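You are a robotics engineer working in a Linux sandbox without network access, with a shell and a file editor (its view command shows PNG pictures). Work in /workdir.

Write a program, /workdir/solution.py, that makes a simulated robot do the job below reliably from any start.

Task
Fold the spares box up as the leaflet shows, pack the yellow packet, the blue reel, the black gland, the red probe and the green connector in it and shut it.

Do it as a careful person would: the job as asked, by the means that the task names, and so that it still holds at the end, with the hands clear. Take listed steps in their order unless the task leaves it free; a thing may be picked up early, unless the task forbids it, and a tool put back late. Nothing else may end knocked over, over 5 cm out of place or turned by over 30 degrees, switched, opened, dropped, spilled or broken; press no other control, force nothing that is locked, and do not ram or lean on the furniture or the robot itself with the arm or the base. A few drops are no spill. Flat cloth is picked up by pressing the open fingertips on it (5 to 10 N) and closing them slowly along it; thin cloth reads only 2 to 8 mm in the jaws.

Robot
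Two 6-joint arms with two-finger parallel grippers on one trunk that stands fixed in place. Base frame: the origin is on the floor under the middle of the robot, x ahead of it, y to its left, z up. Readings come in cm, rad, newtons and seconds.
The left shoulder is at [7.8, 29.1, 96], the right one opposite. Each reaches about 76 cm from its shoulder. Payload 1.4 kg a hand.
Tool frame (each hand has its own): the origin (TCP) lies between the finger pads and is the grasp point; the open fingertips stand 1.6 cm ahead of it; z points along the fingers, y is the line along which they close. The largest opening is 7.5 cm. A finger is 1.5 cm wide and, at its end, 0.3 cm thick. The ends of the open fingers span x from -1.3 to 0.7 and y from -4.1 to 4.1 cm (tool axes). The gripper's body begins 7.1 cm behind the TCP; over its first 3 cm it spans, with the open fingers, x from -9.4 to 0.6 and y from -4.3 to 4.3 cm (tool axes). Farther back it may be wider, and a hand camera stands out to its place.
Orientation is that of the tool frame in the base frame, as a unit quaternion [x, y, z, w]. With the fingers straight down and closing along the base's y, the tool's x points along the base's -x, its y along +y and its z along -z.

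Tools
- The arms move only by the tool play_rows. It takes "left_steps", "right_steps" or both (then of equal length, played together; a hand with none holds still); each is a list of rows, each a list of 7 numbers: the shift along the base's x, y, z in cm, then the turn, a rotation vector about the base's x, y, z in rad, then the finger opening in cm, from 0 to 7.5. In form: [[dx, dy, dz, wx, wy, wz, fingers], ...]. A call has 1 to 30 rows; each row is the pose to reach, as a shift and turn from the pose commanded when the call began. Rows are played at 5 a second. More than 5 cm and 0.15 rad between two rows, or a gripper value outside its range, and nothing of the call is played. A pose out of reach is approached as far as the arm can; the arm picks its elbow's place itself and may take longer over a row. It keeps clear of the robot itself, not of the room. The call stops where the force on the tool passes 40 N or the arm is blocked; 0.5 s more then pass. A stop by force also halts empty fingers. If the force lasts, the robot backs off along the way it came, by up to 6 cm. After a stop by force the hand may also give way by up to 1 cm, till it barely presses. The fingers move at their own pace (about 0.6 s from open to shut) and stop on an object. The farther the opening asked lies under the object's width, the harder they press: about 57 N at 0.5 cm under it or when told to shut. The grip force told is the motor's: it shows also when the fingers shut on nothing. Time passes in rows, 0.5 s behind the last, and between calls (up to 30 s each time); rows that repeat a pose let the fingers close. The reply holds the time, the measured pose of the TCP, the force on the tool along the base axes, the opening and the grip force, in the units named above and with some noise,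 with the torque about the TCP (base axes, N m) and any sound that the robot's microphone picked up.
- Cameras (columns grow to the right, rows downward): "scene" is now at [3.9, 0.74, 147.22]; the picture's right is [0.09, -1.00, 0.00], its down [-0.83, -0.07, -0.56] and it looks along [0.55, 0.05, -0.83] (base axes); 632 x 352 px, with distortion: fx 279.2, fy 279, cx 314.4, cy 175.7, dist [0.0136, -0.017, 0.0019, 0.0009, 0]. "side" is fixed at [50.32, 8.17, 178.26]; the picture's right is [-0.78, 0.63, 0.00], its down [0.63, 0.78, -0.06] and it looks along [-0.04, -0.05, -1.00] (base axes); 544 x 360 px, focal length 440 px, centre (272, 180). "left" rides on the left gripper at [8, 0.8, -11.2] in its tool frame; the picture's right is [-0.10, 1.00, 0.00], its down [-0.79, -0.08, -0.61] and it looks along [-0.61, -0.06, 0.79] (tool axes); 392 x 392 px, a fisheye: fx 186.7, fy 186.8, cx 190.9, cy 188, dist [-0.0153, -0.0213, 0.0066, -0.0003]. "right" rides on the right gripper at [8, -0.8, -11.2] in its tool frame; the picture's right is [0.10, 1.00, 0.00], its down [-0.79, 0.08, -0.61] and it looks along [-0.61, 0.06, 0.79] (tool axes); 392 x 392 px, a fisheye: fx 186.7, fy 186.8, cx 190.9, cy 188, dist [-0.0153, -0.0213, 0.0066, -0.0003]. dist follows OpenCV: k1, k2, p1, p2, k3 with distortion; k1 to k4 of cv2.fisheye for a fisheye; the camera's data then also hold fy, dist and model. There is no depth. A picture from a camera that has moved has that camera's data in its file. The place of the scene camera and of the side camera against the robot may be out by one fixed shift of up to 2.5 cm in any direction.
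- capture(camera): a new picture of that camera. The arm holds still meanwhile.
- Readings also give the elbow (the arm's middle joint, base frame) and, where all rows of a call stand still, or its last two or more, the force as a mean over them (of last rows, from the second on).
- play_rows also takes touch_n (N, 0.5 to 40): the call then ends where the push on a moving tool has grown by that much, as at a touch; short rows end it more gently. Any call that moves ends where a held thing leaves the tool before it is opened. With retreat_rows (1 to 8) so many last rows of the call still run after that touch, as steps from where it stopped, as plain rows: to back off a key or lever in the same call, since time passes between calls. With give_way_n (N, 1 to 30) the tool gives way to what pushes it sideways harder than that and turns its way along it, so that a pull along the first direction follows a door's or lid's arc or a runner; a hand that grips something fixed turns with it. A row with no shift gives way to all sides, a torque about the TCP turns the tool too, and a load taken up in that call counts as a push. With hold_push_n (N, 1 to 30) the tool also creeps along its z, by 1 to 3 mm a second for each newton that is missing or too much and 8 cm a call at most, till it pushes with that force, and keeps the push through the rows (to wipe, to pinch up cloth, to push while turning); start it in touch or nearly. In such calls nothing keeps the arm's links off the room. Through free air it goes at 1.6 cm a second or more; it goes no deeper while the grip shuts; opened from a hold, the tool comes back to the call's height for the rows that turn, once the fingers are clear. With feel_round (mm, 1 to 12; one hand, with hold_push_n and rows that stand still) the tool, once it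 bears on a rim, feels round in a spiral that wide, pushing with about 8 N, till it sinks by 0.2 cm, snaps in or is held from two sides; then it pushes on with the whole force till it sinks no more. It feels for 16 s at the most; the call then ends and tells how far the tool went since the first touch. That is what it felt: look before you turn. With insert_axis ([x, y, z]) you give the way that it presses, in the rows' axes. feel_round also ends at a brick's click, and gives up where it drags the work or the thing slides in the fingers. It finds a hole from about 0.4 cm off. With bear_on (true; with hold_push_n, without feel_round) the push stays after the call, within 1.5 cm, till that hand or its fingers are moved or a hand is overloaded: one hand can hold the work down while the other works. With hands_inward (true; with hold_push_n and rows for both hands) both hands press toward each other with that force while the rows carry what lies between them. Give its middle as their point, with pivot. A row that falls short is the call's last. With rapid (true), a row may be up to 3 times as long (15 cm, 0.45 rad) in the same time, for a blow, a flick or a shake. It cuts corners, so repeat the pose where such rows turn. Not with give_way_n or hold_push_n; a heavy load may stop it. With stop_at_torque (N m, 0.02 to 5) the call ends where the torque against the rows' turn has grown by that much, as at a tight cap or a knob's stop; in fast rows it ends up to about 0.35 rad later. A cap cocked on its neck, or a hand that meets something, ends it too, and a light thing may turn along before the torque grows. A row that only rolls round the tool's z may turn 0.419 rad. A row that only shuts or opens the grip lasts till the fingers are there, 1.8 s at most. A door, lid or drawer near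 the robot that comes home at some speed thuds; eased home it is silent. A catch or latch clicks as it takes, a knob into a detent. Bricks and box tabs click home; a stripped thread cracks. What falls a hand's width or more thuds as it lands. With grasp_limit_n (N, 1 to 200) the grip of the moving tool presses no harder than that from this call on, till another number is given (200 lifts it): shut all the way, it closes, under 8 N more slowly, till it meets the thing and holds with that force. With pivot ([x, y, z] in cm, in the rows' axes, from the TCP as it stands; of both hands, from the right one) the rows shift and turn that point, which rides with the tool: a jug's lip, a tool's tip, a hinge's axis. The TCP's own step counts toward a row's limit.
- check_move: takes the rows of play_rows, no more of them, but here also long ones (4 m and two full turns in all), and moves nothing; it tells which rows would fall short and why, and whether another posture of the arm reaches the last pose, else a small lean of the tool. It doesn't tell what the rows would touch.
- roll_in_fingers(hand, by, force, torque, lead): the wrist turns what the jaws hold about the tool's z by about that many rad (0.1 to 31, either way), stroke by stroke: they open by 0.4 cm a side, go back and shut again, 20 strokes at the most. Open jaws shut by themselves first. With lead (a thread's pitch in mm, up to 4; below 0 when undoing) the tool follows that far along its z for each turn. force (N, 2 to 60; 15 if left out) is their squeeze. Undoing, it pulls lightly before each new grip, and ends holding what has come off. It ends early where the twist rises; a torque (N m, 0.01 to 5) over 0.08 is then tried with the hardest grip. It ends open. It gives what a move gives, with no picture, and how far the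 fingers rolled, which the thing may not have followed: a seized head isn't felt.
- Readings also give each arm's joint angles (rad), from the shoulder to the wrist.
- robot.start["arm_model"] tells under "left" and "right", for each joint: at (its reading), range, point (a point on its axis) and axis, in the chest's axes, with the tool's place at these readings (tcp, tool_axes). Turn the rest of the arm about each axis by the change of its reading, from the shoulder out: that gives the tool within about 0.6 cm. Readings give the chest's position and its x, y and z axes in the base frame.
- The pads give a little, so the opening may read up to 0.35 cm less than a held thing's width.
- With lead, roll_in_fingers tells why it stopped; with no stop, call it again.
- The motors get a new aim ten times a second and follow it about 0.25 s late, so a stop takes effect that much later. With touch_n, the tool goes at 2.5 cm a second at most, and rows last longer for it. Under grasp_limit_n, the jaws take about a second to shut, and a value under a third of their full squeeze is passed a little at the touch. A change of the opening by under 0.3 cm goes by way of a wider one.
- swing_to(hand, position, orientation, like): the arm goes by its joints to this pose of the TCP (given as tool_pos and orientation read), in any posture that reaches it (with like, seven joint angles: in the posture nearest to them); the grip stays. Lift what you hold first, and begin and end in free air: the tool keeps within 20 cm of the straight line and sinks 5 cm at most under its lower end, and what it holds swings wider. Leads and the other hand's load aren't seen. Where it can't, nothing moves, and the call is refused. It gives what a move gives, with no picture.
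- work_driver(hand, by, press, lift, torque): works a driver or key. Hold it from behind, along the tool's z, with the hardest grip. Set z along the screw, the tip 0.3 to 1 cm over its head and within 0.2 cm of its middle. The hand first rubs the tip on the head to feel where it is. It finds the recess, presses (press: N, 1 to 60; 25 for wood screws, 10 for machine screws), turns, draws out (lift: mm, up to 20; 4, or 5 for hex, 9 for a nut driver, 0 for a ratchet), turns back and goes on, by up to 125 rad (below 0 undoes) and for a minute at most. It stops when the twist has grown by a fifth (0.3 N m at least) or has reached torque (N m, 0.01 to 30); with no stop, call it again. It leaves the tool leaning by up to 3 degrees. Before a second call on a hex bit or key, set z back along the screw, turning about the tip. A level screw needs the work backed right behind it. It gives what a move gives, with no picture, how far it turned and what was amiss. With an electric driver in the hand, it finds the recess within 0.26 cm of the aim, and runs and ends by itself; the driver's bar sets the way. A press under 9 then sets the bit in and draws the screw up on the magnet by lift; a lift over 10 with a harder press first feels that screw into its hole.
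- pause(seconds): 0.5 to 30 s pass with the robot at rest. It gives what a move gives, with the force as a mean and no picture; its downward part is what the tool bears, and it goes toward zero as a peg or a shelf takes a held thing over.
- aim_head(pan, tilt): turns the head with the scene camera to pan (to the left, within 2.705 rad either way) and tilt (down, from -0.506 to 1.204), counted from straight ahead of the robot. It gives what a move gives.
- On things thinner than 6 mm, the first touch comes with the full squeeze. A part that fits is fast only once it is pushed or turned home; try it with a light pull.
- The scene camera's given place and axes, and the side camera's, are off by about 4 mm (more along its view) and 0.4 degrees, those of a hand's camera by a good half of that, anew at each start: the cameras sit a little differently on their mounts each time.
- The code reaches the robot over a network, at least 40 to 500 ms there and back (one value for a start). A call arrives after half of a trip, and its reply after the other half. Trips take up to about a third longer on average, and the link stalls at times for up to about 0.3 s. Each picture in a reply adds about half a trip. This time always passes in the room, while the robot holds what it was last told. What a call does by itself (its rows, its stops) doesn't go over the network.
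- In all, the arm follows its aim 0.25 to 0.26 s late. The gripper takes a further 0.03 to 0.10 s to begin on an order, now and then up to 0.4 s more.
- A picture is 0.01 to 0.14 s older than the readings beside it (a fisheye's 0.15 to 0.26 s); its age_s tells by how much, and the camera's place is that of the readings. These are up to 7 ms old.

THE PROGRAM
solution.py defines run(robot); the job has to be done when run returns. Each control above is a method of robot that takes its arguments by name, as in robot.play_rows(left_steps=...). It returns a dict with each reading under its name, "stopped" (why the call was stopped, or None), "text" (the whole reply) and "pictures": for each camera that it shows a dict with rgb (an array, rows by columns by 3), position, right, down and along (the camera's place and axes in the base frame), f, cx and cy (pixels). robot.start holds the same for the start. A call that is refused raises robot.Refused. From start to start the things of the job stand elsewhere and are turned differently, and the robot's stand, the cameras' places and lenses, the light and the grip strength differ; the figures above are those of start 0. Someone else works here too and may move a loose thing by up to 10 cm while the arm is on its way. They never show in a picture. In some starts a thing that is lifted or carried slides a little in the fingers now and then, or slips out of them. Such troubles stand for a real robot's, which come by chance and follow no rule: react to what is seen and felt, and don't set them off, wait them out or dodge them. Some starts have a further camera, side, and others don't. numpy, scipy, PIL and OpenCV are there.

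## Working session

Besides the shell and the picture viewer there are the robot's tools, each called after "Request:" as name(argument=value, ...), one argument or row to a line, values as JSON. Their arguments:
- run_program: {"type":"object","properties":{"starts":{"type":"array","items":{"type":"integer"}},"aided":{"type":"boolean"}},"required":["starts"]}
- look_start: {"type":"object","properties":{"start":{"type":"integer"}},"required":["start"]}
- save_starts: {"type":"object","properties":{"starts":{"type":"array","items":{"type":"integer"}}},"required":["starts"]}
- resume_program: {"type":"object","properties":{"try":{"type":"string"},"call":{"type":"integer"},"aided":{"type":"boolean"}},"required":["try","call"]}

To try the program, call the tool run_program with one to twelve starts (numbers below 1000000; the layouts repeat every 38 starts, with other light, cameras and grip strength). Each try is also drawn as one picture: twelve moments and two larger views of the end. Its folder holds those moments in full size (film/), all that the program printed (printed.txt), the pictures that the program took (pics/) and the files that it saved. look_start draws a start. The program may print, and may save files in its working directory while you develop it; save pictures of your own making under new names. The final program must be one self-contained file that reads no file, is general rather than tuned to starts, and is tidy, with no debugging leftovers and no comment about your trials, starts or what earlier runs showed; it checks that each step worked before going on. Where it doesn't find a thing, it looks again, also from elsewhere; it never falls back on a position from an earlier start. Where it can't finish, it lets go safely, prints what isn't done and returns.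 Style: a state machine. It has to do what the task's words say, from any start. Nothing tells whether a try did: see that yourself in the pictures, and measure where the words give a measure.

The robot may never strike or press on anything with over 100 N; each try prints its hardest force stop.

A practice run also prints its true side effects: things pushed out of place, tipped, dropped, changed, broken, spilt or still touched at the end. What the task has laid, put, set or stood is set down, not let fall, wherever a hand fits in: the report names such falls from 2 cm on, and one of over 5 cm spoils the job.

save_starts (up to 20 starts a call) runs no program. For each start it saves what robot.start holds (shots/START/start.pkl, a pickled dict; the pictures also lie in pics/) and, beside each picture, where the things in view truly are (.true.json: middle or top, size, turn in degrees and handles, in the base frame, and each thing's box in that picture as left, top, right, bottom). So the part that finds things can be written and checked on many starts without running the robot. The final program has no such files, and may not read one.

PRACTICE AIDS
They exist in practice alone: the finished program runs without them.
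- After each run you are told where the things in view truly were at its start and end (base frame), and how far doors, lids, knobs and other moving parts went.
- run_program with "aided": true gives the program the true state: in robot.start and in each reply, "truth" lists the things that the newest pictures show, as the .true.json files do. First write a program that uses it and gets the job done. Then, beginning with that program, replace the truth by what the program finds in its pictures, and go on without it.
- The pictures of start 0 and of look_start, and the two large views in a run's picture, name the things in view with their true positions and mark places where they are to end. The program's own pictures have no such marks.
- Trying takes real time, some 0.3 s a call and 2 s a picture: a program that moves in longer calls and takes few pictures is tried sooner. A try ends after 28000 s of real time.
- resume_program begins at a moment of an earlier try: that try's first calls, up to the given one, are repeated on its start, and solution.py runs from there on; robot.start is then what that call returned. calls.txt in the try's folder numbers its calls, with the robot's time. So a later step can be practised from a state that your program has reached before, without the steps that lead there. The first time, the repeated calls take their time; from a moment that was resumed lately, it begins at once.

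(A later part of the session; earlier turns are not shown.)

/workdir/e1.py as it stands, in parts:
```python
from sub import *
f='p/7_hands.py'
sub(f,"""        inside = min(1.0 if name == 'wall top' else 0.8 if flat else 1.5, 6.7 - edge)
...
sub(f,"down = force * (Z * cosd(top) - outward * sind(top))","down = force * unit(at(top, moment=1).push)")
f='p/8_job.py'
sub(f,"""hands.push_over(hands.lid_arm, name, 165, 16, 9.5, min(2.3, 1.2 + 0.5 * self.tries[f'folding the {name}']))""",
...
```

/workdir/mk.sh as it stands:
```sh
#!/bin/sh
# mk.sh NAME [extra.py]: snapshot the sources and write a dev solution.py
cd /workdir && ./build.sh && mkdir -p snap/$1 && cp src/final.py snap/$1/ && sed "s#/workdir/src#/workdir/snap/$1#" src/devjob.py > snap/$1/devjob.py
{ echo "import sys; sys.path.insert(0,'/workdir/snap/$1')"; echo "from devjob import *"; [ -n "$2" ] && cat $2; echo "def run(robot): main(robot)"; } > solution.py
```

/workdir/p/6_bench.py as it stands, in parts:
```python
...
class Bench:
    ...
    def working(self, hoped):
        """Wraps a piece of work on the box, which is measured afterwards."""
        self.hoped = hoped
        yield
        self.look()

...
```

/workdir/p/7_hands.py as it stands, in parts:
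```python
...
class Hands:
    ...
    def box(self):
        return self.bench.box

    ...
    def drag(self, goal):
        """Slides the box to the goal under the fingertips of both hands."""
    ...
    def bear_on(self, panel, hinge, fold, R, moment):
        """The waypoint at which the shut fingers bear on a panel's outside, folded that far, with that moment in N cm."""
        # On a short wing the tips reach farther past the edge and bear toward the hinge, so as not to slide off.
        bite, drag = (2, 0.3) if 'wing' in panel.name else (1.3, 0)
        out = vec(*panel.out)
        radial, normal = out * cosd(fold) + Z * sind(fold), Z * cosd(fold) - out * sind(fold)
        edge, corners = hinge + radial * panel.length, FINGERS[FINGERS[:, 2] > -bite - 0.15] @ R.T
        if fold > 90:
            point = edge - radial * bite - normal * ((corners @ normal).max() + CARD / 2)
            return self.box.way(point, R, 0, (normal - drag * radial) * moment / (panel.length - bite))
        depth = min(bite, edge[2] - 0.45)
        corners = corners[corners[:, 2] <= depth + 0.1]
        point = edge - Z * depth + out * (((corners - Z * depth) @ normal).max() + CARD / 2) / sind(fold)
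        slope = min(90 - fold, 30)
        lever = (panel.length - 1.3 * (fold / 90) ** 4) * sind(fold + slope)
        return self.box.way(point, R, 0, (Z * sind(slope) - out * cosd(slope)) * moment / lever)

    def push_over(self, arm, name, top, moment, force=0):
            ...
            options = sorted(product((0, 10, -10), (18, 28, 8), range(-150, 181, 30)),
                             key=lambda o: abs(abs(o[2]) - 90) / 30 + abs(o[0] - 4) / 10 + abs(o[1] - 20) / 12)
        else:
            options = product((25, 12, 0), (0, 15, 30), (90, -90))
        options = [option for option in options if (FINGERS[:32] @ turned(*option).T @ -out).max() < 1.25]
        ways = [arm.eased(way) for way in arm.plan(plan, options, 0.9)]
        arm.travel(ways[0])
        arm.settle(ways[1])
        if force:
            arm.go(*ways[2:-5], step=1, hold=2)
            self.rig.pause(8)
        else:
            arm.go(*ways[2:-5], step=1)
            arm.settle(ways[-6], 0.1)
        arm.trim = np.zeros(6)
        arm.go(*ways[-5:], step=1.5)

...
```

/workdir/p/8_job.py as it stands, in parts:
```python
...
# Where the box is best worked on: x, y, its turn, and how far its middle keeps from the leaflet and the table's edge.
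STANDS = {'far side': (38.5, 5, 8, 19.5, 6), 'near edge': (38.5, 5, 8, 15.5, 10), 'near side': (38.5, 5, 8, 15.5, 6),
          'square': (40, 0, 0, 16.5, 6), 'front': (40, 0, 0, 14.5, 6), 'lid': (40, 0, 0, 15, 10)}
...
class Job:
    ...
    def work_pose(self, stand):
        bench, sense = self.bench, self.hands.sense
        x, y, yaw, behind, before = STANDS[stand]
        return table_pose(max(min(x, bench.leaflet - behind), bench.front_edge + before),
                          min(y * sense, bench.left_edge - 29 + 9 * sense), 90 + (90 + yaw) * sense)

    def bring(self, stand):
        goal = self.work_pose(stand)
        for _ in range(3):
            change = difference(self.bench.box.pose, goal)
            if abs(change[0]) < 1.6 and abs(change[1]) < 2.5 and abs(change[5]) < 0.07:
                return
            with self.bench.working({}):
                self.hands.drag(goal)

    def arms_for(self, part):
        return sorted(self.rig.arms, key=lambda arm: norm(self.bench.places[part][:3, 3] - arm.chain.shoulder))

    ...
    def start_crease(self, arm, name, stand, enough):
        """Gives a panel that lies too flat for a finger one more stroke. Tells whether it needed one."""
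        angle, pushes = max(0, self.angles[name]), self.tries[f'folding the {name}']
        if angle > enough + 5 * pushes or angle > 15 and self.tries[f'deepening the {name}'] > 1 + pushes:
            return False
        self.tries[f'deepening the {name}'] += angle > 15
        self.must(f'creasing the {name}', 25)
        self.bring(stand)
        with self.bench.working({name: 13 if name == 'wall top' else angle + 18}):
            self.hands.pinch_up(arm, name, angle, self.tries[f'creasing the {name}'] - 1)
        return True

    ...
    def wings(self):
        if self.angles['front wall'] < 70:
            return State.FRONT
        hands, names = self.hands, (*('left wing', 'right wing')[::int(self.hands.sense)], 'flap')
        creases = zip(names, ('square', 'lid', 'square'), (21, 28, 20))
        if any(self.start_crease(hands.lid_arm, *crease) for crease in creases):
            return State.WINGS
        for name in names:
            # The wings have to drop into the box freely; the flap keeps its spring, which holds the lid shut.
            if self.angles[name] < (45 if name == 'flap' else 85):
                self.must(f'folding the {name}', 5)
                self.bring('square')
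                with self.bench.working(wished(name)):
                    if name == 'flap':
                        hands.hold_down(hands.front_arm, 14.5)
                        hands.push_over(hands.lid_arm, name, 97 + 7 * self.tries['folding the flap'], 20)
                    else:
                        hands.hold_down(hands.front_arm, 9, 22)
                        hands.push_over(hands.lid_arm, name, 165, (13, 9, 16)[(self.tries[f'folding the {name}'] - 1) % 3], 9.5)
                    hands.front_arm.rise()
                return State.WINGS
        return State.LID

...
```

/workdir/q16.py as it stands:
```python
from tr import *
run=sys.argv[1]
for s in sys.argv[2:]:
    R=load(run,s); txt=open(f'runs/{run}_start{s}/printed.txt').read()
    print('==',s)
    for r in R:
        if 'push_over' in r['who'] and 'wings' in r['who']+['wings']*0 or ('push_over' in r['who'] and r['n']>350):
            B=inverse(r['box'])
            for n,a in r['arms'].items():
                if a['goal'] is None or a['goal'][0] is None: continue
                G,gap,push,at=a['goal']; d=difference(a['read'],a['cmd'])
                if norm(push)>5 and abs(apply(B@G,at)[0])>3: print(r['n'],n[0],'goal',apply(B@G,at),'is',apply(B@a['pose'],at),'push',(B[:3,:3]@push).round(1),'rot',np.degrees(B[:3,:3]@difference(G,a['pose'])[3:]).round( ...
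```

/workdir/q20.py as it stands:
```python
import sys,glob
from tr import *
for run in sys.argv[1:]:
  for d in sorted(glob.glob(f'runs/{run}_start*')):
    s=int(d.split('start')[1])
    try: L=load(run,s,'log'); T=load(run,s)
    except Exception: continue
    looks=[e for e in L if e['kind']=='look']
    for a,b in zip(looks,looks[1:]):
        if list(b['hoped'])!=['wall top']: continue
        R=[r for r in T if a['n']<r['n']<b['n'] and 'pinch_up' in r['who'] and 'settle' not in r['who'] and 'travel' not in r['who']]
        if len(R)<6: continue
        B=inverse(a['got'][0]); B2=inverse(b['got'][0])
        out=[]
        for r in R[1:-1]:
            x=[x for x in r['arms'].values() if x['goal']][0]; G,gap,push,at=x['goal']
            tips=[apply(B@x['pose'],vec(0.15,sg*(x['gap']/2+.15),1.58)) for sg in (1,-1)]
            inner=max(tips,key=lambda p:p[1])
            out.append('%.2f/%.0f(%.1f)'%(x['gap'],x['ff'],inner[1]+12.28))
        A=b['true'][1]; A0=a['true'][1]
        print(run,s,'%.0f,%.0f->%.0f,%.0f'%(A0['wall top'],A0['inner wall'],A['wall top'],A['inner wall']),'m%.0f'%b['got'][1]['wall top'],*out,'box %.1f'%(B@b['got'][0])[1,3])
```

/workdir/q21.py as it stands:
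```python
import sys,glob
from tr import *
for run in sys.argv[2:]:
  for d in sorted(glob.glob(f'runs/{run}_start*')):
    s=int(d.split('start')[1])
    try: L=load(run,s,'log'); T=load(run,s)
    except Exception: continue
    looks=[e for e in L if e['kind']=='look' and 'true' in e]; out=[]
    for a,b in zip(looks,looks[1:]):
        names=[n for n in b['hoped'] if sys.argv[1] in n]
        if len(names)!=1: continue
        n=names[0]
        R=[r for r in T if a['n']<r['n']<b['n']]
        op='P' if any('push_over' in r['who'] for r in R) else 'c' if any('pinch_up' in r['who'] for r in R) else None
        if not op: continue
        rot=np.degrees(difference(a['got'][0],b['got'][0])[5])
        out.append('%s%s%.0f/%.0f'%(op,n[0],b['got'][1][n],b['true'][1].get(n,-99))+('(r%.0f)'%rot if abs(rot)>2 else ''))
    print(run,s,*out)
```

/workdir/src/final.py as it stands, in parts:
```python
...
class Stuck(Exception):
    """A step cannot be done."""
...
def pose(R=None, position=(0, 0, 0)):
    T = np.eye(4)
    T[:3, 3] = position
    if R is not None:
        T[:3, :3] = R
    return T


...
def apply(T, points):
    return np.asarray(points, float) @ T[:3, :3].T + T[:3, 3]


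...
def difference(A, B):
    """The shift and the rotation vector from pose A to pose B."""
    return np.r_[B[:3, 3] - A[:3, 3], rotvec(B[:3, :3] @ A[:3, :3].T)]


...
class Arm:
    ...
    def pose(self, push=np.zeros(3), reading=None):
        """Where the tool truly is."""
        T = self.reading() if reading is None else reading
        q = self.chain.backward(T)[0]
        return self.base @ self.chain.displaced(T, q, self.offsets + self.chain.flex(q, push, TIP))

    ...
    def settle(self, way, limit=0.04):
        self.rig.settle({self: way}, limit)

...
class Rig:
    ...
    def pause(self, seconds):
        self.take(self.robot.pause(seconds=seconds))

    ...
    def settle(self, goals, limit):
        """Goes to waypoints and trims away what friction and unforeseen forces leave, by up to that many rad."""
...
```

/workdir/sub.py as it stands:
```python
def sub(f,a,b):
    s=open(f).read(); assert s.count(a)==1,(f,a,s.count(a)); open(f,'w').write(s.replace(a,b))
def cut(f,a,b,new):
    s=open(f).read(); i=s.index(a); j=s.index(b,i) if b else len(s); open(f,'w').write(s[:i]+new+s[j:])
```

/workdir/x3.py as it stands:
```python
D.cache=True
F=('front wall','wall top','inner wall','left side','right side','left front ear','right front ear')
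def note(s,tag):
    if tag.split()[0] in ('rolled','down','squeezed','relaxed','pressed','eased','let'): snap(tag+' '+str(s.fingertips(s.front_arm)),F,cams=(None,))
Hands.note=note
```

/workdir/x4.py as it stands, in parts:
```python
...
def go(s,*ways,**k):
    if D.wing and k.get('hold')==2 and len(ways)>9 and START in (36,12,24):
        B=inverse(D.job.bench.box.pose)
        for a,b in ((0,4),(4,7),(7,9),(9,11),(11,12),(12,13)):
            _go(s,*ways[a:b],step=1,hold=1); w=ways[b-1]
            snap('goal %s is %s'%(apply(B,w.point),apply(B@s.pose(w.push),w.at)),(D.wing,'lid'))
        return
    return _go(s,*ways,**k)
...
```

```bash
cd /workdir && tail -n +12 runs/065_start6/printed.txt | grep -v "^\s*$" | cut -c1-200 | tail -32; python3 q21.py wing 065; python3 q20.py 065
```

```text
drag 
  look 270s  @39.9,0.5,181 
pinch_up right left wing 0 0
   <right (1, 0, 0) 4.2>
  look 308s LW=7/8 @40.0,0.5,181 
pinch_up right left wing 7.0 1
   <right (1, 0, 0) 4.2>
  look 347s LW=8/9 @40.0,0.4,181 
pinch_up right left wing 7.9 2
   <right (1, 0, 0) 4.2>
  look 386s LW=12/13 @39.7,0.5,180 
pinch_up right left wing 12.2 3
   <right (1, 0, 0) 4.2>
  look 425s LW=13/15 @39.6,0.4,179 
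pinch_up right left wing 13.1 4
   <right (1, 0, 0) 4.2>
  look 458s LW=15/16 @39.3,0.4,178 
pinch_up right left wing 15.1 5
   <right (1, 0, 0) 4.2>
  look 493s LW=24/25 @39.0,0.5,176 
pinch_up right right wing 0 0
   <right (1, -10, -1.5) 0.6>
   ! 255 ['heard: thud']
  look 517s RW=4/0? POSE -17.5 3.9 -25.7 @28.0,-5.9,149 share 0.03
   <right (0,) 0.2>
  look 520s FW=96/-0? WT=42/7? IW=48/6? BW=3/-0? LID=7/-0? FL=82/1? LS=114/0? LFE=20/0? LBE=42/0? LW=-1/22? RS=66/0? RFE=80/0? RBE=6/0? RW=2/0? POSE -18.8 4.9 -22.1 @26.7,-4.9,153 share 0.04
Stopped because the box no longer stands as it should. Not done: folding in the wings and the flap, raising the lid, packing the parts, shutting the box.
Not packed: yellow packet, blue reel, black gland, red probe, green connector.
   ! 268 row 2 (row 2: joint 4 at its end ; short by 2.5 cm and 0.0 rad)']
   ! 270 row 4 (row 4: joint 4 at its end ; short by 2.4 cm and 0.0 rad)']
FINAL WINGS the box no longer stands as it should WT=7? IW=6? LW=22? @45.4,-10.7,175 t0
END sim 544 real 429 cpu 52 
065 12 cl6/6 cl25/25 cr17/21 cr37/37 Pl98/103 Pr68/70 Pr70/70 Pr64/103
065 16 cl2/3 cl16/17 cl32/32 cr22/23 cr42/43 Pl64/64 Pl64/65 Pl62/67
065 24 cl17/18 cl32/32 cr19/20 cr36/36 Pl101/103 Pr106/103
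065 25 cl17/18 cl29/29 cr17/18 cr32/34 Pl60/64 Pl60/65 Pl62/66
065 36 cr15/15 cr31/30 cl18/20 cl38/40 Pr99/103 Pl64/66 Pl68/66 Pl108/103
065 5 cl-0/0 cl5/6 cl23/24 cr13/10 cr33/30 Pl58/60 Pl58/60 Pl62/66
065 6 cl7/8 cl8/9 cl12/13 cl13/15 cl15/16 cl24/25 cr4/0(r-27)
065 74 cr17/16 cr34/34 cl18/16 cl36/37 Pr60/64 Pr60/64 Pr103/103 Pl58/58 Pl60/62 Pl70/101
065 12 -0,0->11,-0 m12 7.50/0(1.5) 7.45/0(1.3) 7.26/6(1.2) 6.82/4(1.2) 6.76/9(1.2) 5.84/0(0.9) box -0.1
065 16 -0,0->10,-1 m9 7.46/0(1.5) 7.46/0(1.2) 6.65/4(1.2) 6.29/5(0.9) 6.28/11(0.9) 4.60/0(-0.4) box 0.1
065 16 10,-1->12,2 m12 7.49/0(1.3) 7.49/0(1.2) 6.48/9(1.2) 6.47/8(1.3) 4.90/9(0.4) box 0.4
065 24 -0,0->1,-0 m1 7.48/0(1.4) 7.47/0(1.2) 7.27/5(1.2) 6.64/8(1.1) 6.64/8(1.1) 4.50/0(0.9) box -0.1
065 24 1,-0->1,-0 m1 7.53/0(1.4) 7.50/0(1.2) 6.75/4(1.2) 6.19/5(0.7) 6.16/11(0.7) 4.50/0(0.7) box -0.3
065 24 1,-0->8,-1 m7 7.48/0(1.3) 7.44/0(1.0) 6.63/5(0.7) 6.08/5(0.5) 6.09/11(0.5) 4.66/0(0.2) box -0.2
065 24 8,-1->10,1 m12 7.49/0(1.4) 7.49/0(1.2) 6.66/5(1.2) 5.91/13(0.5) box 0.2
065 25 -0,0->10,-1 m10 7.49/0(1.4) 7.47/0(1.2) 6.69/16(1.0) 6.40/5(0.8) 6.41/10(0.8) 4.77/0(-0.4) box -0.0
065 25 10,-1->11,-1 m11 7.50/0(1.4) 7.51/0(1.3) 6.73/8(1.3) 6.72/6(1.3) 5.07/8(0.6) box 0.7
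065 36 -0,0->11,-1 m11 7.49/0(1.4) 7.45/0(1.2) 7.00/5(1.1) 6.41/6(0.9) 6.38/10(0.9) 4.63/0(-0.7) box -0.0
065 5 -0,0->1,-1 m2 7.49/0(1.5) 7.47/0(1.3) 6.89/5(1.2) 6.67/9(1.2) 6.67/9(1.2) 4.66/0(0.7) box -0.2
065 5 1,-1->1,-0 m2 7.49/0(1.5) 7.50/0(1.3) 6.71/6(1.1) 6.45/10(1.0) 6.41/8(0.9) 4.58/0(0.6) box -0.2
065 5 1,-0->1,-1 m2 7.53/0(1.5) 7.45/0(1.2) 7.02/4(1.1) 6.01/10(0.5) 6.01/9(0.6) 4.59/0(0.4) box -0.1
065 5 1,-1->2,1 m4 7.51/0(1.5) 7.49/0(1.3) 6.81/5(1.2) 5.72/0(0.5) box 0.1
065 5 2,1->2,1 m4 7.50/0(1.5) 7.49/0(1.3) 7.24/5(1.3) 5.91/10(0.6) box 0.1
065 5 2,1->2,1 m4 7.45/0(1.3) 7.41/0(1.1) 6.87/5(1.1) 5.71/0(0.8) box 0.1
065 5 2,1->1,-1 m1 7.52/0(1.4) 7.48/0(1.1) 6.48/9(0.8) 6.45/7(1.0) 6.06/8(0.6) 4.54/0(0.4) box -0.2
065 5 1,-1->1,-1 m2 7.48/0(1.4) 7.49/0(1.3) 7.00/5(1.1) 6.68/8(1.1) 6.68/8(1.1) 4.52/0(0.7) box -0.3
065 5 1,-1->1,-1 m2 7.51/0(1.4) 7.50/0(1.1) 6.79/6(1.0) 6.54/8(1.1) 6.54/8(1.1) 4.49/0(0.9) box -0.2
065 5 1,-1->1,-1 m2 7.46/0(1.4) 7.46/0(1.2) 6.57/9(1.0) 6.55/7(1.0) 6.55/7(1.0) 4.95/0(0.5) box -0.2
065 5 1,-1->2,1 m5 7.51/0(1.4) 7.45/0(1.1) 7.00/5(1.1) 5.89/12(0.5) box 0.1
065 5 2,1->12,-0 m12 7.44/0(1.5) 7.44/0(1.3) 6.70/8(1.1) 6.69/6(1.3) 6.44/12(1.1) 4.69/0(0.4) box 0.3
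065 6 -0,0->1,-0 m1 7.50/0(1.4) 7.47/0(1.2) 7.25/5(1.2) 6.62/7(1.2) 6.62/8(1.2) 4.58/0(0.7) box 0.1
065 6 1,-0->7,-1 m6 7.48/0(1.4) 7.47/0(1.2) 6.77/4(1.0) 6.61/2(1.0) 6.57/10(1.1) 4.59/0(0.8) box -0.3
065 6 7,-1->7,6 m12 7.48/0(1.4) 7.43/0(1.2) 6.65/6(0.9) 6.05/8(0.5) 6.05/8(0.6) 5.02/8(0.1) box -0.0
065 74 -0,0->3,-2 m3 7.51/0(1.4) 7.47/0(1.2) 7.24/5(1.2) 6.77/10(1.3) 6.76/10(1.2) 4.82/0(0.8) box -0.0
065 74 3,-2->13,0 m14 7.48/0(1.5) 7.42/0(1.3) 6.92/4(1.1) 6.74/4(1.2) 6.72/10(1.2) 5.68/2(0.7) box 0.3
```

```bash
cd /workdir && for s in 36 12 24; do echo == $s; grep "goal\|push_over\|   <" runs/065_start$s/printed.txt | tail -16 | cut -c1-130; done; python3 q16.py 065 5 16 25 74 | cut -c1-150
```

```text
== 36
push_over left left wing 165 9 9.5
   <left (0, 18, -90) 2.0>
     goal [-10.4  21.    2.3] is [-10.4  21.    2.4] LW=77 @39.2,-6.5,0 t0 gap 0.01 f27 [-3.4, 0.2, 1.0] [0.3, 0.7, 21.4]
     goal [-8.8 21.   2.5] is [-8.5 21.   2.4] LW=104 @39.2,-6.5,0 t0 gap 0.01 f27 [-3.4, -1.1, 0.9] [0.0, 1.1, 21.1]
     goal [-8.  21.   2.4] is [-8.3 21.1  2.1] LW=111 @39.2,-6.5,0 t0 gap 0.01 f28 [-2.4, -0.2, 0.7] [-0.6, -0.2, 21.1]
     goal [-7.4 21.   2.1] is [-8.5 21.3  1.5] LW=107 @39.2,-6.5,0 t0 gap 0.01 f27 [-3.5, -1.1, 2.8] [0.6, 0.6, 20.0]
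     goal [-6.9 21.   1.7] is [-8.8 21.7  0.6] LW=107 @39.2,-6.5,0 t0 gap 0.01 f27 [-1.0, -0.8, 2.5] [-0.7, -0.1, 21.4]
     goal [-6.6 21.   1.1] is [-9.1 22.2 -0.1] LW=107 @39.2,-6.5,0 t0 gap 0.01 f27 [-2.0, 0.4, 7.1] [0.0, 0.3, 21.3]
push_over left left wing 165 16 9.5
   <left (0, 18, -90) 1.9>
     goal [-10.2  21.    2.4] is [-9.7 20.7  2.6] LW=86 @39.2,-6.5,0 t0 gap 0.01 f27 [-1.3, 0.0, -0.1] [0.0, -0.4, 20.9]
     goal [-8.7 21.   2.5] is [-8.  20.9  2.5] LW=116 @39.2,-6.5,0 t0 gap 0.01 f27 [-2.8, -0.8, 0.6] [-0.8, -0.2, 20.4]
     goal [-8.  21.   2.3] is [-7.  21.1  2.3] LW=134 @39.2,-6.5,0 t0 gap 0.01 f27 [-3.0, -0.9, 1.0] [-1.0, -0.1, 21.0]
     goal [-7.4 21.   2.1] is [-6.6 21.1  1.9] LW=144 @39.2,-6.5,0 t0 gap 0.01 f28 [-2.0, 0.0, 2.7] [1.2, -0.5, 20.5]
     goal [-6.9 21.   1.7] is [-6.4 21.3  1.2] LW=157 @39.2,-6.5,0 t0 gap 0.01 f28 [0.7, -0.1, 3.6] [0.4, 0.5, 20.2]
     goal [-6.6 21.   1.1] is [-6.5 21.4  0.5] LW=172 @39.2,-6.5,0 t0 gap 0.01 f27 [0.6, -1.2, 5.7] [0.1, 0.1, 20.4]
== 12
push_over right right wing 165 9 9.5
   <right (0, 18, 90) 2.0>
     goal [10.2 21.   2.4] is [10.  21.   2.4] RW=80 @41.2,-0.9,179 t0 gap 0.00 f0 [-0.4, 0.6, 20.5] [0.4, -0.9, 0.2]
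     goal [ 8.7 21.   2.5] is [ 8.4 21.1  2.4] RW=103 @41.2,-0.9,179 t0 gap 0.00 f0 [-0.5, 1.0, 20.9] [-1.7, -0.5, 1.8]
     goal [ 8.  21.   2.3] is [ 7.9 21.2  2.3] RW=115 @41.2,-0.9,179 t0 gap 0.00 f0 [-0.3, 0.8, 21.3] [-2.5, -0.8, 3.4]
     goal [ 7.4 21.   2.1] is [ 7.6 21.2  2. ] RW=123 @41.2,-0.9,179 t0 gap 0.00 f0 [-0.1, 0.7, 21.2] [-3.1, -0.2, 4.8]
     goal [ 6.9 21.   1.7] is [ 8.6 21.7  0.8] RW=108 @41.2,-0.9,179 t0 gap 0.00 f0 [-0.9, 0.4, 21.6] [-1.8, 0.8, 2.5]
     goal [ 6.6 21.   1.1] is [ 8.9 22.4 -0.4] RW=110 @41.2,-0.9,179 t0 gap 0.00 f0 [-0.1, 0.6, 21.1] [-1.5, -0.2, 2.4]
push_over right right wing 165 16 9.5
   <right (0, 18, 90) 2.2>
     goal [10.1 21.   2.4] is [ 9.3 21.2  2.5] RW=88 @41.2,-0.9,179 t0 gap 0.00 f0 [0.0, 0.3, 20.3] [-1.1, 0.4, -1.1]
     goal [ 8.6 21.   2.5] is [ 7.9 21.3  2.3] RW=116 @41.2,-0.9,179 t0 gap 0.00 f0 [0.0, -0.8, 20.7] [-3.5, 0.8, 0.0]
     goal [ 7.9 21.   2.3] is [ 7.4 21.3  2. ] RW=130 @41.2,-0.9,180 t0 gap 0.00 f0 [0.3, -0.9, 20.1] [-4.4, 1.2, 2.8]
     goal [ 7.4 21.   2.1] is [ 7.  21.3  1.8] RW=140 @41.2,-0.9,180 t0 gap 0.00 f0 [0.3, -0.4, 19.6] [-1.7, 0.8, 4.1]
     goal [ 6.9 21.   1.7] is [ 6.7 21.3  1.4] RW=152 @41.2,-0.9,180 t0 gap 0.00 f0 [-0.1, -0.3, 19.8] [-0.9, 1.3, 4.8]
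     goal [ 6.6 21.   1.1] is [ 6.5 21.4  0.6] RW=172 @41.2,-0.9,180 t0 gap 0.00 f0 [1.2, -0.6, 19.6] [1.3, 1.1, 5.8]
== 24
push_over right left wing 165 13 9.5
   <right (-10, 18, -90) 1.3>
     goal [-12.4  21.    1.6] is [-12.7  20.9   1.3] LW=49 @40.4,0.2,179 t0 gap 0.01 f0 [0.0, 0.6, 19.5] [1.9, -0.3, -0.6]
     goal [-10.1  21.    2.4] is [-10.3  20.9   2.5] LW=85 @40.4,0.2,179 t0 gap 0.01 f0 [0.3, -0.5, 20.5] [3.4, -0.2, 3.2]
     goal [-8.5 21.   2.5] is [-8.3 20.9  2.2] LW=114 @40.4,0.2,179 t0 gap 0.01 f0 [-0.2, 0.7, 20.4] [5.2, 0.5, 4.3]
     goal [-7.4 21.   2.1] is [-7.6 21.   1.7] LW=137 @40.4,0.2,179 t0 gap 0.01 f0 [0.0, 0.2, 20.4] [3.7, 1.3, 4.4]
     goal [-6.9 21.   1.7] is [-7.2 21.   1.2] LW=159 @40.4,0.2,179 t0 gap 0.01 f0 [-0.3, -1.1, 20.6] [1.5, 1.0, 5.3]
     goal [-6.6 21.   1.1] is [-7.1 21.1  0.7] LW=172 @40.4,0.2,179 t0 gap 0.01 f0 [-0.2, 0.7, 19.8] [0.9, 0.5, 8.8]
push_over right right wing 165 13 9.5
   <right (0, 18, 90) 2.0>
     goal [12.  21.   1.8] is [12.2 21.   1.7] RW=48 @40.4,0.2,179 t0 gap 0.01 f0 [-0.1, 0.5, 20.7] [-1.5, -0.3, 0.7]
     goal [ 9.6 21.   2.4] is [ 8.7 21.1  2.7] RW=101 @40.4,0.2,179 t0 gap 0.01 f0 [0.3, -0.9, 21.1] [-4.1, -0.4, 1.6]
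     goal [ 8.2 21.   2.4] is [ 8.  21.1  2.5] RW=115 @40.4,0.2,179 t0 gap 0.01 f0 [1.0, -1.5, 21.0] [-4.5, -0.5, 3.8]
     goal [ 7.4 21.   2.1] is [ 7.3 21.1  2. ] RW=135 @40.4,0.2,179 t0 gap 0.01 f0 [-0.5, 0.2, 20.9] [-2.8, 0.5, 4.1]
     goal [ 6.9 21.   1.7] is [ 7.  21.1  1.4] RW=152 @40.4,0.2,179 t0 gap 0.01 f0 [0.5, 0.1, 21.2] [-2.1, 0.6, 4.0]
     goal [ 6.6 21.   1.1] is [ 6.8 21.2  0.7] RW=172 @40.4,0.2,179 t0 gap 0.01 f0 [0.1, 0.3, 20.7] [-0.2, 1.8, 6.5]
== 5
365 r goal [-6.59 21.    1.1 ] is [-8.9  21.85  0.49] push [-0.3  0.  -9.5] rot [ 3.  5. -1.] cmd 4.6/8 F [-2. -1.  4.] z [ 0.  -0.3 -1. ] x [-0.  -1.
383 r goal [-6.59 21.    1.1 ] is [-8.88 21.65  0.66] push [-0.3  0.  -9.5] rot [ 2.  5. -1.] cmd 4.8/8 F [-2. -1.  5.] z [ 0.  -0.3 -1. ] x [-0.  -1.
401 r goal [-6.59 21.    1.1 ] is [-8.97 21.75  0.34] push [-0.3  0.  -9.5] rot [ 2.  5. -1.] cmd 4.6/9 F [-3. -1.  3.] z [ 0.  -0.3 -1. ] x [-0.  -1.
== 16
258 r goal [-6.59 21.    1.1 ] is [-8.85 21.86  0.64] push [-0.3 -0.  -9.5] rot [ 3.  4. -1.] cmd 4.5/8 F [-3. -1.  3.] z [ 0.  -0.3 -1. ] x [-0.  -1.
276 r goal [-6.59 21.    1.1 ] is [-8.89 21.68  0.48] push [-0.3  0.  -9.5] rot [ 3.  5. -1.] cmd 4.7/9 F [-4. -1.  3.] z [-0.  -0.3 -1. ] x [-0.  -1.
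295 r goal [-6.59 21.    1.1 ] is [-8.87 21.69  0.37] push [-0.3 -0.  -9.5] rot [ 3.  5. -1.] cmd 4.5/9 F [-3. -0.  5.] z [-0.  -0.3 -1. ] x [-0.  -1.
== 25
229 r goal [-6.59 21.    1.1 ] is [-8.85 21.64  0.6 ] push [-0.3 -0.  -9.5] rot [ 2.  5. -1.] cmd 4.7/9 F [-2. -1.  4.] z [-0.  -0.3 -1. ] x [-0.  -1.
247 r goal [-6.59 21.    1.1 ] is [-8.94 21.69  0.52] push [-0.3 -0.  -9.5] rot [ 3.  5. -1.] cmd 4.7/9 F [-3. -1.  5.] z [-0.  -0.3 -1. ] x [-0.  -1.
265 r goal [-6.59 21.    1.1 ] is [-8.79 21.72  0.35] push [-0.3 -0.  -9.5] rot [ 3.  4. -1.] cmd 4.5/8 F [-3. -2.  5.] z [-0.  -0.3 -1. ] x [-0.  -1.
== 74
335 l goal [ 6.61 21.    1.18] is [ 8.5  21.42  0.68] push [ 0.3  0.  -9.5] rot [ 1. -4. -0.] cmd 4.6/9 F [3. 1. 2.] z [-0.  -0.5 -0.9] x [ 0.   0.9 -
350 l goal [ 6.61 21.    1.18] is [ 8.64 21.49  0.48] push [ 0.3  0.  -9.5] rot [ 1. -4. -0.] cmd 4.7/9 F [ 3. -1.  4.] z [-0.  -0.5 -0.9] x [ 0.   0.
367 l goal [ 6.61 21.    1.18] is [ 6.01 21.4   0.42] push [ 0.3  0.  -9.5] rot [1. 2. 0.] cmd 2.6/4 F [1. 1. 9.] z [-0.  -0.5 -0.9] x [ 0.   0.9 -0.5
383 l goal [-6.59 21.    1.1 ] is [-9.71 22.73 -0.78] push [-0.3 -0.  -9.5] rot [ 5.  6. -1.] cmd 1.0/2 F [-2.  0.  2.] z [-0.  -0.3 -1. ] x [-0.  -1.
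401 l goal [-6.59 21.    1.1 ] is [-9.4  22.48 -0.68] push [-0.3 -0.  -9.5] rot [ 5.  5. -0.] cmd 1.1/2 F [-2. -1.  3.] z [-0.  -0.3 -1. ] x [-0.  -1.
417 l goal [-6.59 21.    1.1 ] is [-6.84 21.44  0.53] push [-0.3 -0.  -9.5] rot [2. 0. 0.] cmd 2.5/5 F [-0. -0.  5.] z [-0.  -0.3 -1. ] x [-0.  -1.   
```

```bash
cd /workdir && python3 tr.py 065 6 244 262 | cut -c1-200; grep -n "25[0-9] " runs/065_start6/calls.txt | cut -c1-160 | head -14; ls runs/065_start6/film
```

```text
244 l travel goal [  6.89 -21.78  20.  ] is [  6.88 -21.84  19.88] rot [-0. -0. -0.] cmd 0.1/0 gap None 0.0 26.8 F [ 0. -0. -0.] 
244 r travel goal [ 5.1  30.19 20.  ] is [ 5.1  30.17 19.83] rot [ 0. -0. -0.] cmd 0.2/1 gap None 4.75 0.0 F [ 1. -0. -1.] 
248 r travel goal [ 7.88 19.    6.28] is [ 7.82 18.92  6.49] rot [-0.  0. -0.] cmd 0.2/0 gap 5.8 5.85 0.1 F [-0.  0.  0.] 
249 r pinch_up goal [ 7.88 19.    3.48] is [ 7.95 19.01  3.54] rot [-0. -0. -0.] cmd 0.1/0 gap 5.8 5.85 0.1 F [ 1. -0.  0.] 
250 r settle goal [ 7.88 19.    1.18] is [ 7.82 18.87  1.25] rot [-0. -0. -0.] cmd 0.2/0 gap 5.8 5.85 0.0 F [ 0. -0. -0.] 
251 r settle goal [ 7.88 19.    1.18] is [ 7.81 18.91  1.27] rot [-0.  0. -0.] cmd 0.3/0 gap 5.8 5.85 0.1 F [0. 0. 1.] 
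252 r pinch_up goal [ 7.88 19.   -0.32] is [ 7.8  18.94  0.2 ] rot [-0.  0. -0.] cmd 0.6/0 gap 5.8 5.83 0.0 F [ 2. -0.  7.] 
253 r pinch_up goal [ 7.78 19.    0.1 ] is [ 7.92 18.99  0.15] rot [ 0. -0. -0.] cmd 4.0/9 gap 5.8 5.86 0.0 F [ 1.  1. 22.] 
254 r pinch_up goal [ 7.78 19.    0.1 ] is [11.52 19.48 -2.11] rot [-2. -8. -0.] cmd 0.3/1 gap 3.9 3.94 0.1 F [1. 2. 1.] 
255 r pinch_up goal [ 7.78 19.    0.1 ] is [10.19 18.68 -2.18] rot [-3. -5.  0.] cmd 0.1/0 gap 3.9 3.94 0.1 F [1. 1. 1.] 
256 r pinch_up goal [ 7.78 19.    0.1 ] is [10.19 18.5  -2.19] rot [-3. -5.  0.] cmd 0.2/0 gap 3.9 3.94 0.1 F [-1. -0. -0.] 
257 r pinch_up goal [ 7.78 19.    0.1 ] is [ 9.29 18.19 -1.52] rot [-2. -2. -0.] cmd 5.3/12 gap 3.1 3.07 0.1 F [10. -2.  5.] 
258 r pinch_up goal [ 9.3  19.    7.28] is [ 9.42 18.97  7.19] rot [ 0. -0. -0.] cmd 0.1/0 gap 4.1 4.04 0.0 F [-0.  0. -0.] 
259 l travel goal [  7.58 -21.58  20.  ] is [  7.46 -21.6   19.97] rot [-0.  0. -0.] cmd 0.1/0 gap None 0.0 27.1 F [ 0. -1. -0.] 
259 r travel goal [ 4.4  30.32 20.  ] is [ 4.42 30.33 19.93] rot [ 0. -0.  0.] cmd 0.1/0 gap None 4.04 0.1 F [ 1. -0.  0.] 
250:250 498.7 s play_rows
251:251 499.7 s play_rows
252:252 501.1 s play_rows
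253:253 503.1 s play_rows
254:254 504.5 s play_rows
255:255 508.0 s play_rows
256:256 508.7 s play_rows
257:257 511.1 s play_rows
258:258 513.5 s play_rows
259:259 516.6 s play_rows
00_0s.png
01_17s.png
02_52s.png
03_100s.png
04_136s.png
05_184s.png
06_244s.png
07_326s.png
08_386s.png
09_458s.png
10_517s.png
11_544s.png
```

View /workdir/runs/065_start6/film.png

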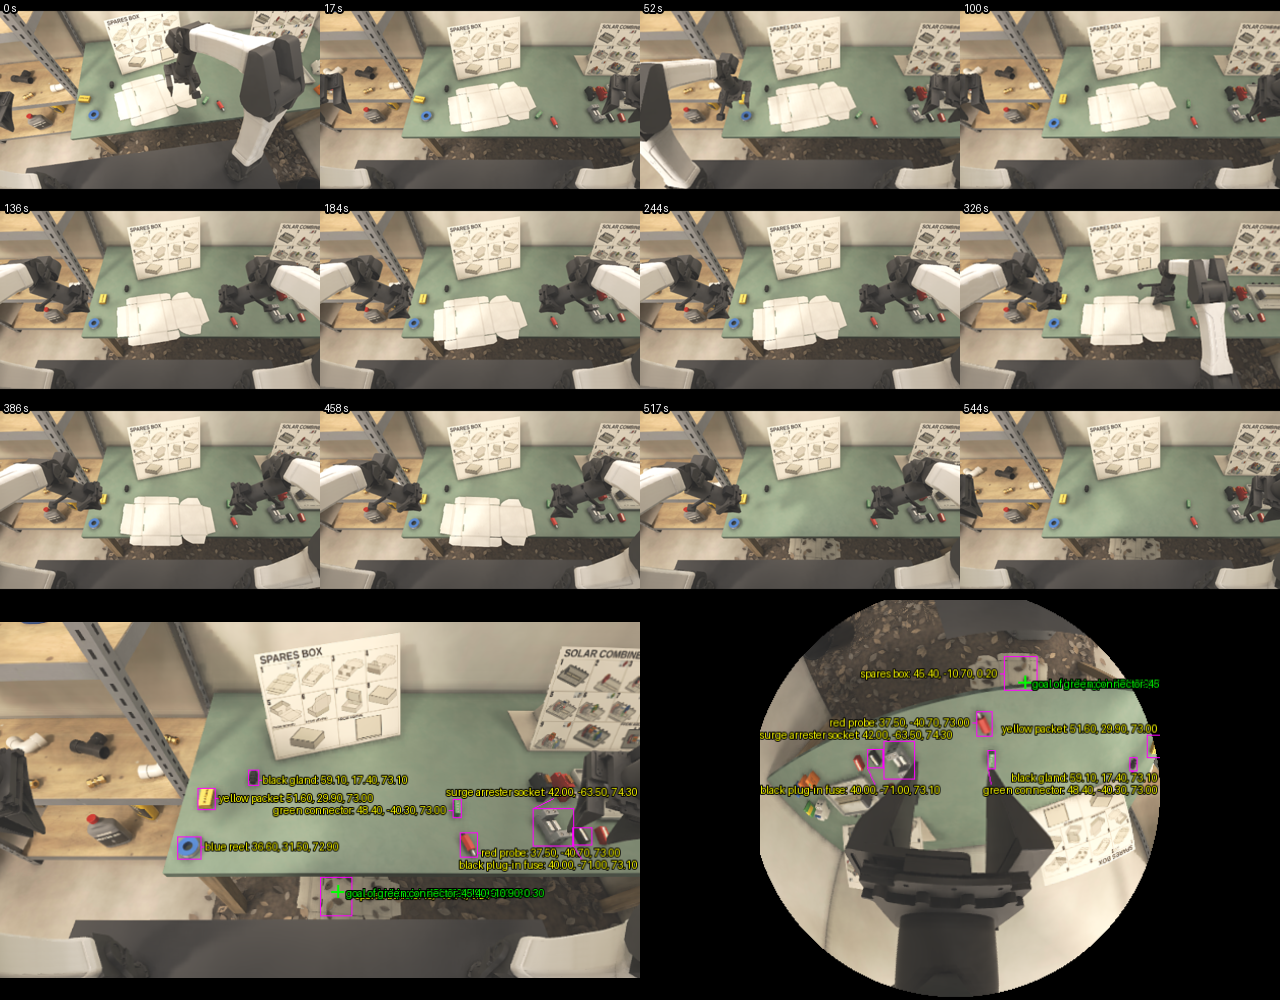

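```bash
cd /workdir && cat > e2.py <<'E'
from sub import *
f='p/7_hands.py'
sub(f,"bite, drag = (2, 0.3) if","bite, drag = (2, 0.15) if")
sub(f,"""        if force:
            arm.go(*ways[2:-5], step=1, hold=2)
            self.rig.pause(8)
        else:
            arm.go(*ways[2:-5], step=1)
            arm.settle(ways[-6], 0.1)
""","""        if 'side' in name:
            arm.go(*ways[2:13], step=1)
        else:
            arm.go(*ways[2:11], step=1)
            arm.settle(ways[10], 0.07)
            arm.settle(ways[12], 0.07 if force else 0.1)
        if force:
            arm.go(*ways[13:15], step=1, hold=2)
            self.rig.pause(8)
""")
f='p/8_job.py'
sub(f,"(13, 9, 16)[(self.tries[f'folding the {name}'] - 1) % 3]","(15, 18, 12)[(self.tries[f'folding the {name}'] - 1) % 3]")
cut(f,"    def bring(","    def arms_for(",'''    def bring(self, stand, crease=(0, 0, 0)):
        """Drags the box to a stand. A crease that is to be pressed on has to end over the table, or the box would tip."""
        goal = self.work_pose(stand)
        for attempt in range(7):
            change = difference(self.bench.box.pose, goal)
            near = abs(change[0]) < 1.6 and abs(change[1]) < 2.5 and abs(change[5]) < 0.07
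            borne = apply(self.bench.box.pose, crease)[0] > self.bench.front_edge + 0.5
            if borne and (near or attempt >= 3):
                return
            if near:
                goal = pose(None, 0.4 * X) @ goal
            with self.bench.working({}):
                self.hands.drag(goal)
        raise Stuck('the box does not stay on the table')

''')
sub(f,"""        self.bring(stand)
        with self.bench.working({name: 13""","""        self.bring(stand, PANELS[name].hinge)
        with self.bench.working({name: 13""")
sub(f,"'near edge': (38.5, 5, 8, 15.5, 10)","'near edge': (38.5, 5, 8, 15.5, 10.3)")
E
python3 e2.py; sed -n '/def push_over/,/def fold_ear/p' p/7_hands.py | tail -22; cat p/6_bench.py | sed -n '/def map_table/,/def find_parts/p' | head -60
```

```text
        if out[0]:
            options = sorted(product((0, 10, -10), (18, 28, 8), range(-150, 181, 30)),
                             key=lambda o: abs(abs(o[2]) - 90) / 30 + abs(o[0] - 4) / 10 + abs(o[1] - 20) / 12)
        else:
            options = product((25, 12, 0), (0, 15, 30), (90, -90))
        options = [option for option in options if (FINGERS[:32] @ turned(*option).T @ -out).max() < 1.25]
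        ways = [arm.eased(way) for way in arm.plan(plan, options, 0.9)]
        arm.travel(ways[0])
        arm.settle(ways[1])
        if 'side' in name:
            arm.go(*ways[2:13], step=1)
        else:
            arm.go(*ways[2:11], step=1)
            arm.settle(ways[10], 0.07)
            arm.settle(ways[12], 0.07 if force else 0.1)
        if force:
            arm.go(*ways[13:15], step=1, hold=2)
            self.rig.pause(8)
        arm.trim = np.zeros(6)
        arm.go(*ways[-5:], step=1.5)

    def fold_ear(self, arm, name):
    def map_table(self, view):
        """Finds the table's edges, the leaflet's foot and how much room there is round each spot, parts aside."""
        pixels, (x, y, _) = view.project(PLAN), np.moveaxis(PLAN, 2, 0)
        blank = cv2.dilate(sample(box_mask(view, self.box), pixels), np.ones((5, 5))) > 127
        bare = cv2.morphologyEx(sample(np.uint8(view.table) * 255, pixels), cv2.MORPH_OPEN, np.ones((3, 3))) > 127
        free = cv2.morphologyEx(np.uint8(bare | blank), cv2.MORPH_CLOSE, np.ones((3, 3)))
        labels = cv2.connectedComponents(free, connectivity=4)[1]
        free = labels == np.bincount(labels[blank]).argmax()
        ahead = np.abs(y[0]) < 32
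        self.front_edge = np.percentile(np.where(free, x, 99).min(0)[ahead], 60)
        self.left_edge = np.median(np.where(free, y, -99).max(1)[np.abs(x[:, 0] - self.front_edge - 20) < 15])
        self.rig.shelf = vec(self.front_edge + 24, self.left_edge + 1)
        far = np.where(free & ahead, x, 0).max(0)
        far = np.where((far > 50) & (y[0] < self.left_edge - 3), far, 99)
        self.rig.horizon = y[0], -cv2.dilate(-far, np.ones((7, 1))).ravel()
        self.leaflet = np.percentile(far[np.abs(y[0]) < 22], 20)
        for place in self.places.values():
            free |= norm(PLAN - place[:3, 3]) < 5
        free &= (x >= self.front_edge) & (y <= self.left_edge)
        self.room = cv2.distanceTransform(np.uint8(np.pad(free, 1)), cv2.DIST_L2, 5)[1:-1, 1:-1] * PLAN_CELL

    def calibrate(self, overview):
        """Tells whether the arms and cameras could be calibrated on the flat blank."""
        rig, calibration = self.rig, Calibration(self.rig, self.box)
        middle = apply(self.box.pose, (0, 6, 0))
        shift = np.clip(middle - (44, -2, TABLE), (-2, -12, 0), (4, 4, 0))
        calibration.add_view(overview)
        for arm in rig.arms:
            for number, (x, y, z, azimuth) in enumerate(self.STATIONS):
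                ways = (looking(vec(x, y * arm.side, z) + share * shift, middle, azimuth * arm.side) for share in (1, 0))
                if way := next((way for way in ways if arm.margin([way]) > 0.7), None):
                    arm.travel(way)
                    arm.go(way, hold=1)
                    if calibration.add_view(rig.view(arm)) and number < 3:
                        calibration.solve()
            calibration.add_view(self.overview())
        if not calibration.finish():
            return False
        for arm in rig.arms:
            def plan(y, tilt):
                point = apply(calibration.box.pose, (0, y, CARD))
                return [Way.to(point, facing(bearing(point - arm.chain.shoulder), tilt), 0, -14 * Z)]

            way, = arm.plan(plan, product(vec(-4, -14, 8, 20) * arm.side * self.sense, (10, 25, 40)), 2)
            way = arm.eased(way)
            arm.press(way)
            calibration.add_touch(arm, way.push)
            arm.rise()
            self.overview()
        calibration.solve(2)
        self.box = calibration.box
        return True

    def watch(self, height=92, aside=26):
        """Pictures of the box from the head and from both its ends."""
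        middle = apply(self.box.pose, (0, 4, 0))
        x, y = np.clip(middle[0] - 6, 30, 38), np.clip(middle[1], -10, 10)
        self.rig.travel({arm: arm.plan(lambda back: [Way.to(vec(x - back, y + aside * arm.side, height),
                                                            facing(-80 * arm.side, 35))], product((0, 3, 6, 9)))[0]
                         for arm in self.rig.arms})
```

```bash
cd /workdir && ./mk.sh g x3.py && sed -i "s/gap *= *max(0.85/gap=max(0.85/" fake.py && grep -n "0.85" fake.py | head; cat fk.sh
```

```text
#!/bin/sh
python3 fake.py "$@" 2>&1 | grep -v 'rise leave\|^pinch_up\|^fold_ear' | grep '===\|margin\|drag\|draw_\|END\|Stopped\|Error\|<.* -[0-9.]*>\|<.* 0\.[0-8]>' | cut -c1-100 | awk '{printf "%s%s", (/===/?"\n":" | "), $0}' | tr -s ' '
```

```bash
cd /workdir && grep -n "gap" fake.py | head -12
```

```text
17:                r=rows[-1]; s.st[h+'_tool_pos']=list(np.array(s.st[h+'_tool_pos'])+r[:3]); s.st[h+'_finger_gap']=max(r[6],.85)
```

```bash
cd /workdir && sed -n 8,20p fake.py | cut -c1-200; sed -i "s/s.st\[h+'_finger_gap'\]=max(r\[6\],.85)/s.st[h+'_finger_gap']=max(r[6],4.2 if s.limit==30 else .85)/" fake.py
```

```text
        s.start=tools.start(n); s.st={k:v for k,v in s.start.items() if k!='pictures'}; s.T=T=tools.truth(n)
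        for k in TN.values(): T[k]=dict(name=k,now=0,pivot=[0,0,0],centre=[0,0,0])
        s.st['truth']=list(T.values()); s.start['truth']=s.st['truth']
    def reply(s,**k): s.st['clock']+=.4; return dict(s.st,stopped=None,text='',**k)
    def play_rows(s,**kw):
        for h in ('left','right'):
            rows=kw.get(h+'_steps')
            if rows:
                a=np.array([[0]*7]+rows); assert len(rows)<=30 and np.linalg.norm(np.diff(a[:,:3],axis=0),axis=1).max()<5.01
                r=rows[-1]; s.st[h+'_tool_pos']=list(np.array(s.st[h+'_tool_pos'])+r[:3]); s.st[h+'_finger_gap']=max(r[6],.85)
                s.st[h+'_orientation']=list((Rotation.from_rotvec(r[3:6])*Rotation.from_quat(s.st[h+'_orientation'])).as_quat()); n=len(rows)
        s.st['clock']+=n/5+.5; return s.reply()
    def capture(s,camera): return s.reply(pictures={camera:s.start['pictures'].get(camera)})
```

```bash
cd /workdir && sed -i "s/^    def play_rows(s,\*\*kw):/    limit=0\n    def play_rows(s,**kw):\n        s.limit=kw.get('grasp_limit_n',s.limit)/" fake.py && time ./fk.sh 27 29 | cut -c1-900
```

```text
=== start 27 | drag | drag | margin right -0.2 <genexpr> start_crease pinch_up | margin right 0.2 <genexpr> start_crease pinch_up | Stopped because shutting the lid failed. Not done: shutting the box. | END SHUT 1367 s cpu 31
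=== start 29 | drag | drag | drag | drag | margin right -0.2 <genexpr> start_crease pinch_up | margin right 0.2 <genexpr> start_crease pinch_up | Stopped because shutting the lid failed. Not done: shutting the box. | END SHUT 1495 s cpu 30
real	1m2.894s
user	1m1.520s
sys	0m0.346s
```

```bash
cd /workdir && sed -n 22,60p fake.py | cut -c1-220
```

```text
    def capture(s,camera): return s.reply(pictures={camera:s.start['pictures'].get(camera)})
    def pause(s,seconds): s.st['clock']+=seconds; return s.reply()
    def swing_to(s,hand,position,orientation,like=None): s.st[hand+'_tool_pos']=position; s.st[hand+'_orientation']=orientation; return s.reply()
    def aim_head(s,**k): return s.reply()
def setang(**k):
    for h,v in k.items(): f.T[TN[h]]['now']=v
def after(name,fn):
    o=getattr(Hands,name)
    def g(s,*a): r=o(s,*a); fn(s,*a); return r
    setattr(Hands,name,g)
devjob.log=lambda *a,**k:None; Rig.move=devjob._move
after('drag',lambda s,G:f.T['spares box'].update(centre=[*G[:2,3],72.1],yaw=bearing(G[:,0])))
after('pinch_up',lambda s,a,n,t,k:setang(**{n:t+25}))
after('push_over',lambda s,a,n,*r:setang(**{n:53 if n=='flap' else 88}))
after('fold_ear',lambda s,a,n:setang(**{n:92}))
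after('lock_front',lambda s:setattr(s.rig,'clicks',2) or setang(**{'front wall':90,'wall top':90,'inner wall':90}))
after('lift_lid',lambda s:setang(**{'back wall':18,'lid':5})); after('raise_lid',lambda s:setang(**{'back wall':35,'lid':8})); after('tuck_flap',lambda s,*a:setang(**{'back wall':90,'lid':90}))
after('pick',lambda s,a,p,r:setattr(f,'held',(p,r)))
def placed(s,a,w):
    t=f.T[f.held[0].name]; t.update(centre=list(w.point),yaw=bearing(w.pose[:,1])-90-f.held[1][0]-90*(t['size'][0]<t['size'][1])); P('    at',w.point[:2])
after('put',placed); after('draw_closer',lambda s,a,p:f.T[p.name]['centre'].__setitem__(0,f.T[p.name]['centre'][0]-8))
def cal(s,ov):
    middle=apply(s.box.pose,(0,6,0)); shift=np.clip(middle - (44, -2, TABLE), (-2, -12, 0), (4, 4, 0))
    P('table',s.front_edge,s.left_edge,s.leaflet,'stations',[sum(any(arm.margin([looking(vec(x,y*arm.side,z)+k*shift,middle,az*arm.side)])>.7 for k in (1,0)) for x,y,z,az in s.STATIONS) for arm in s.rig.arms],
      [sum(arm.margin([looking(vec(*e)*(1,arm.side,1),vec(*t,TABLE)*(1,arm.side,1),az*arm.side)])>1 for e,t,az in s.LOOKOUTS) for arm in s.rig.arms]); return True
Bench.calibrate=cal
def fb(s):
    v=View(f.start['pictures']['scene'],None); s.box=fit_box([v],Box(truebox()))[0]; d=truebox()[:3,3]-s.box.pose[:3,3]; v.pose=pose(None,d)@v.pose; s.box=Box(truebox()); _mt(s,v)
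    Q=np.array([f.T[p.name]['centre'] for p in PARTS]); s.left_edge=max(s.left_edge,31,Q[:,1].max()+3); s.rig.shelf=vec(s.front_edge+24,s.left_edge+1)
    y=s.rig.horizon[0]; far=np.where(abs(y)<22,s.leaflet,85)
    for q in Q:
        if q[0]>s.leaflet-3: far[abs(y-q[1])<10]=99
    s.rig.horizon=y,far; x,y=PLAN[...,0],PLAN[...,1]
    s.room=np.min([x-s.front_edge,s.left_edge-y,y-(s.left_edge-97),np.maximum(s.leaflet-x,abs(y)-22)],0); s.overview(); return v
_mt=Bench.map_table; Bench.map_table=lambda s,v:None; Bench.find_blank=fb; Rig.view=lambda s,a=None:None
def fp(s,parts):
    s.overview()
    for p in parts: s.places[p]=trueplace(p)
Bench.find_parts=fp; Bench.locate=lambda s,p,a:True
```

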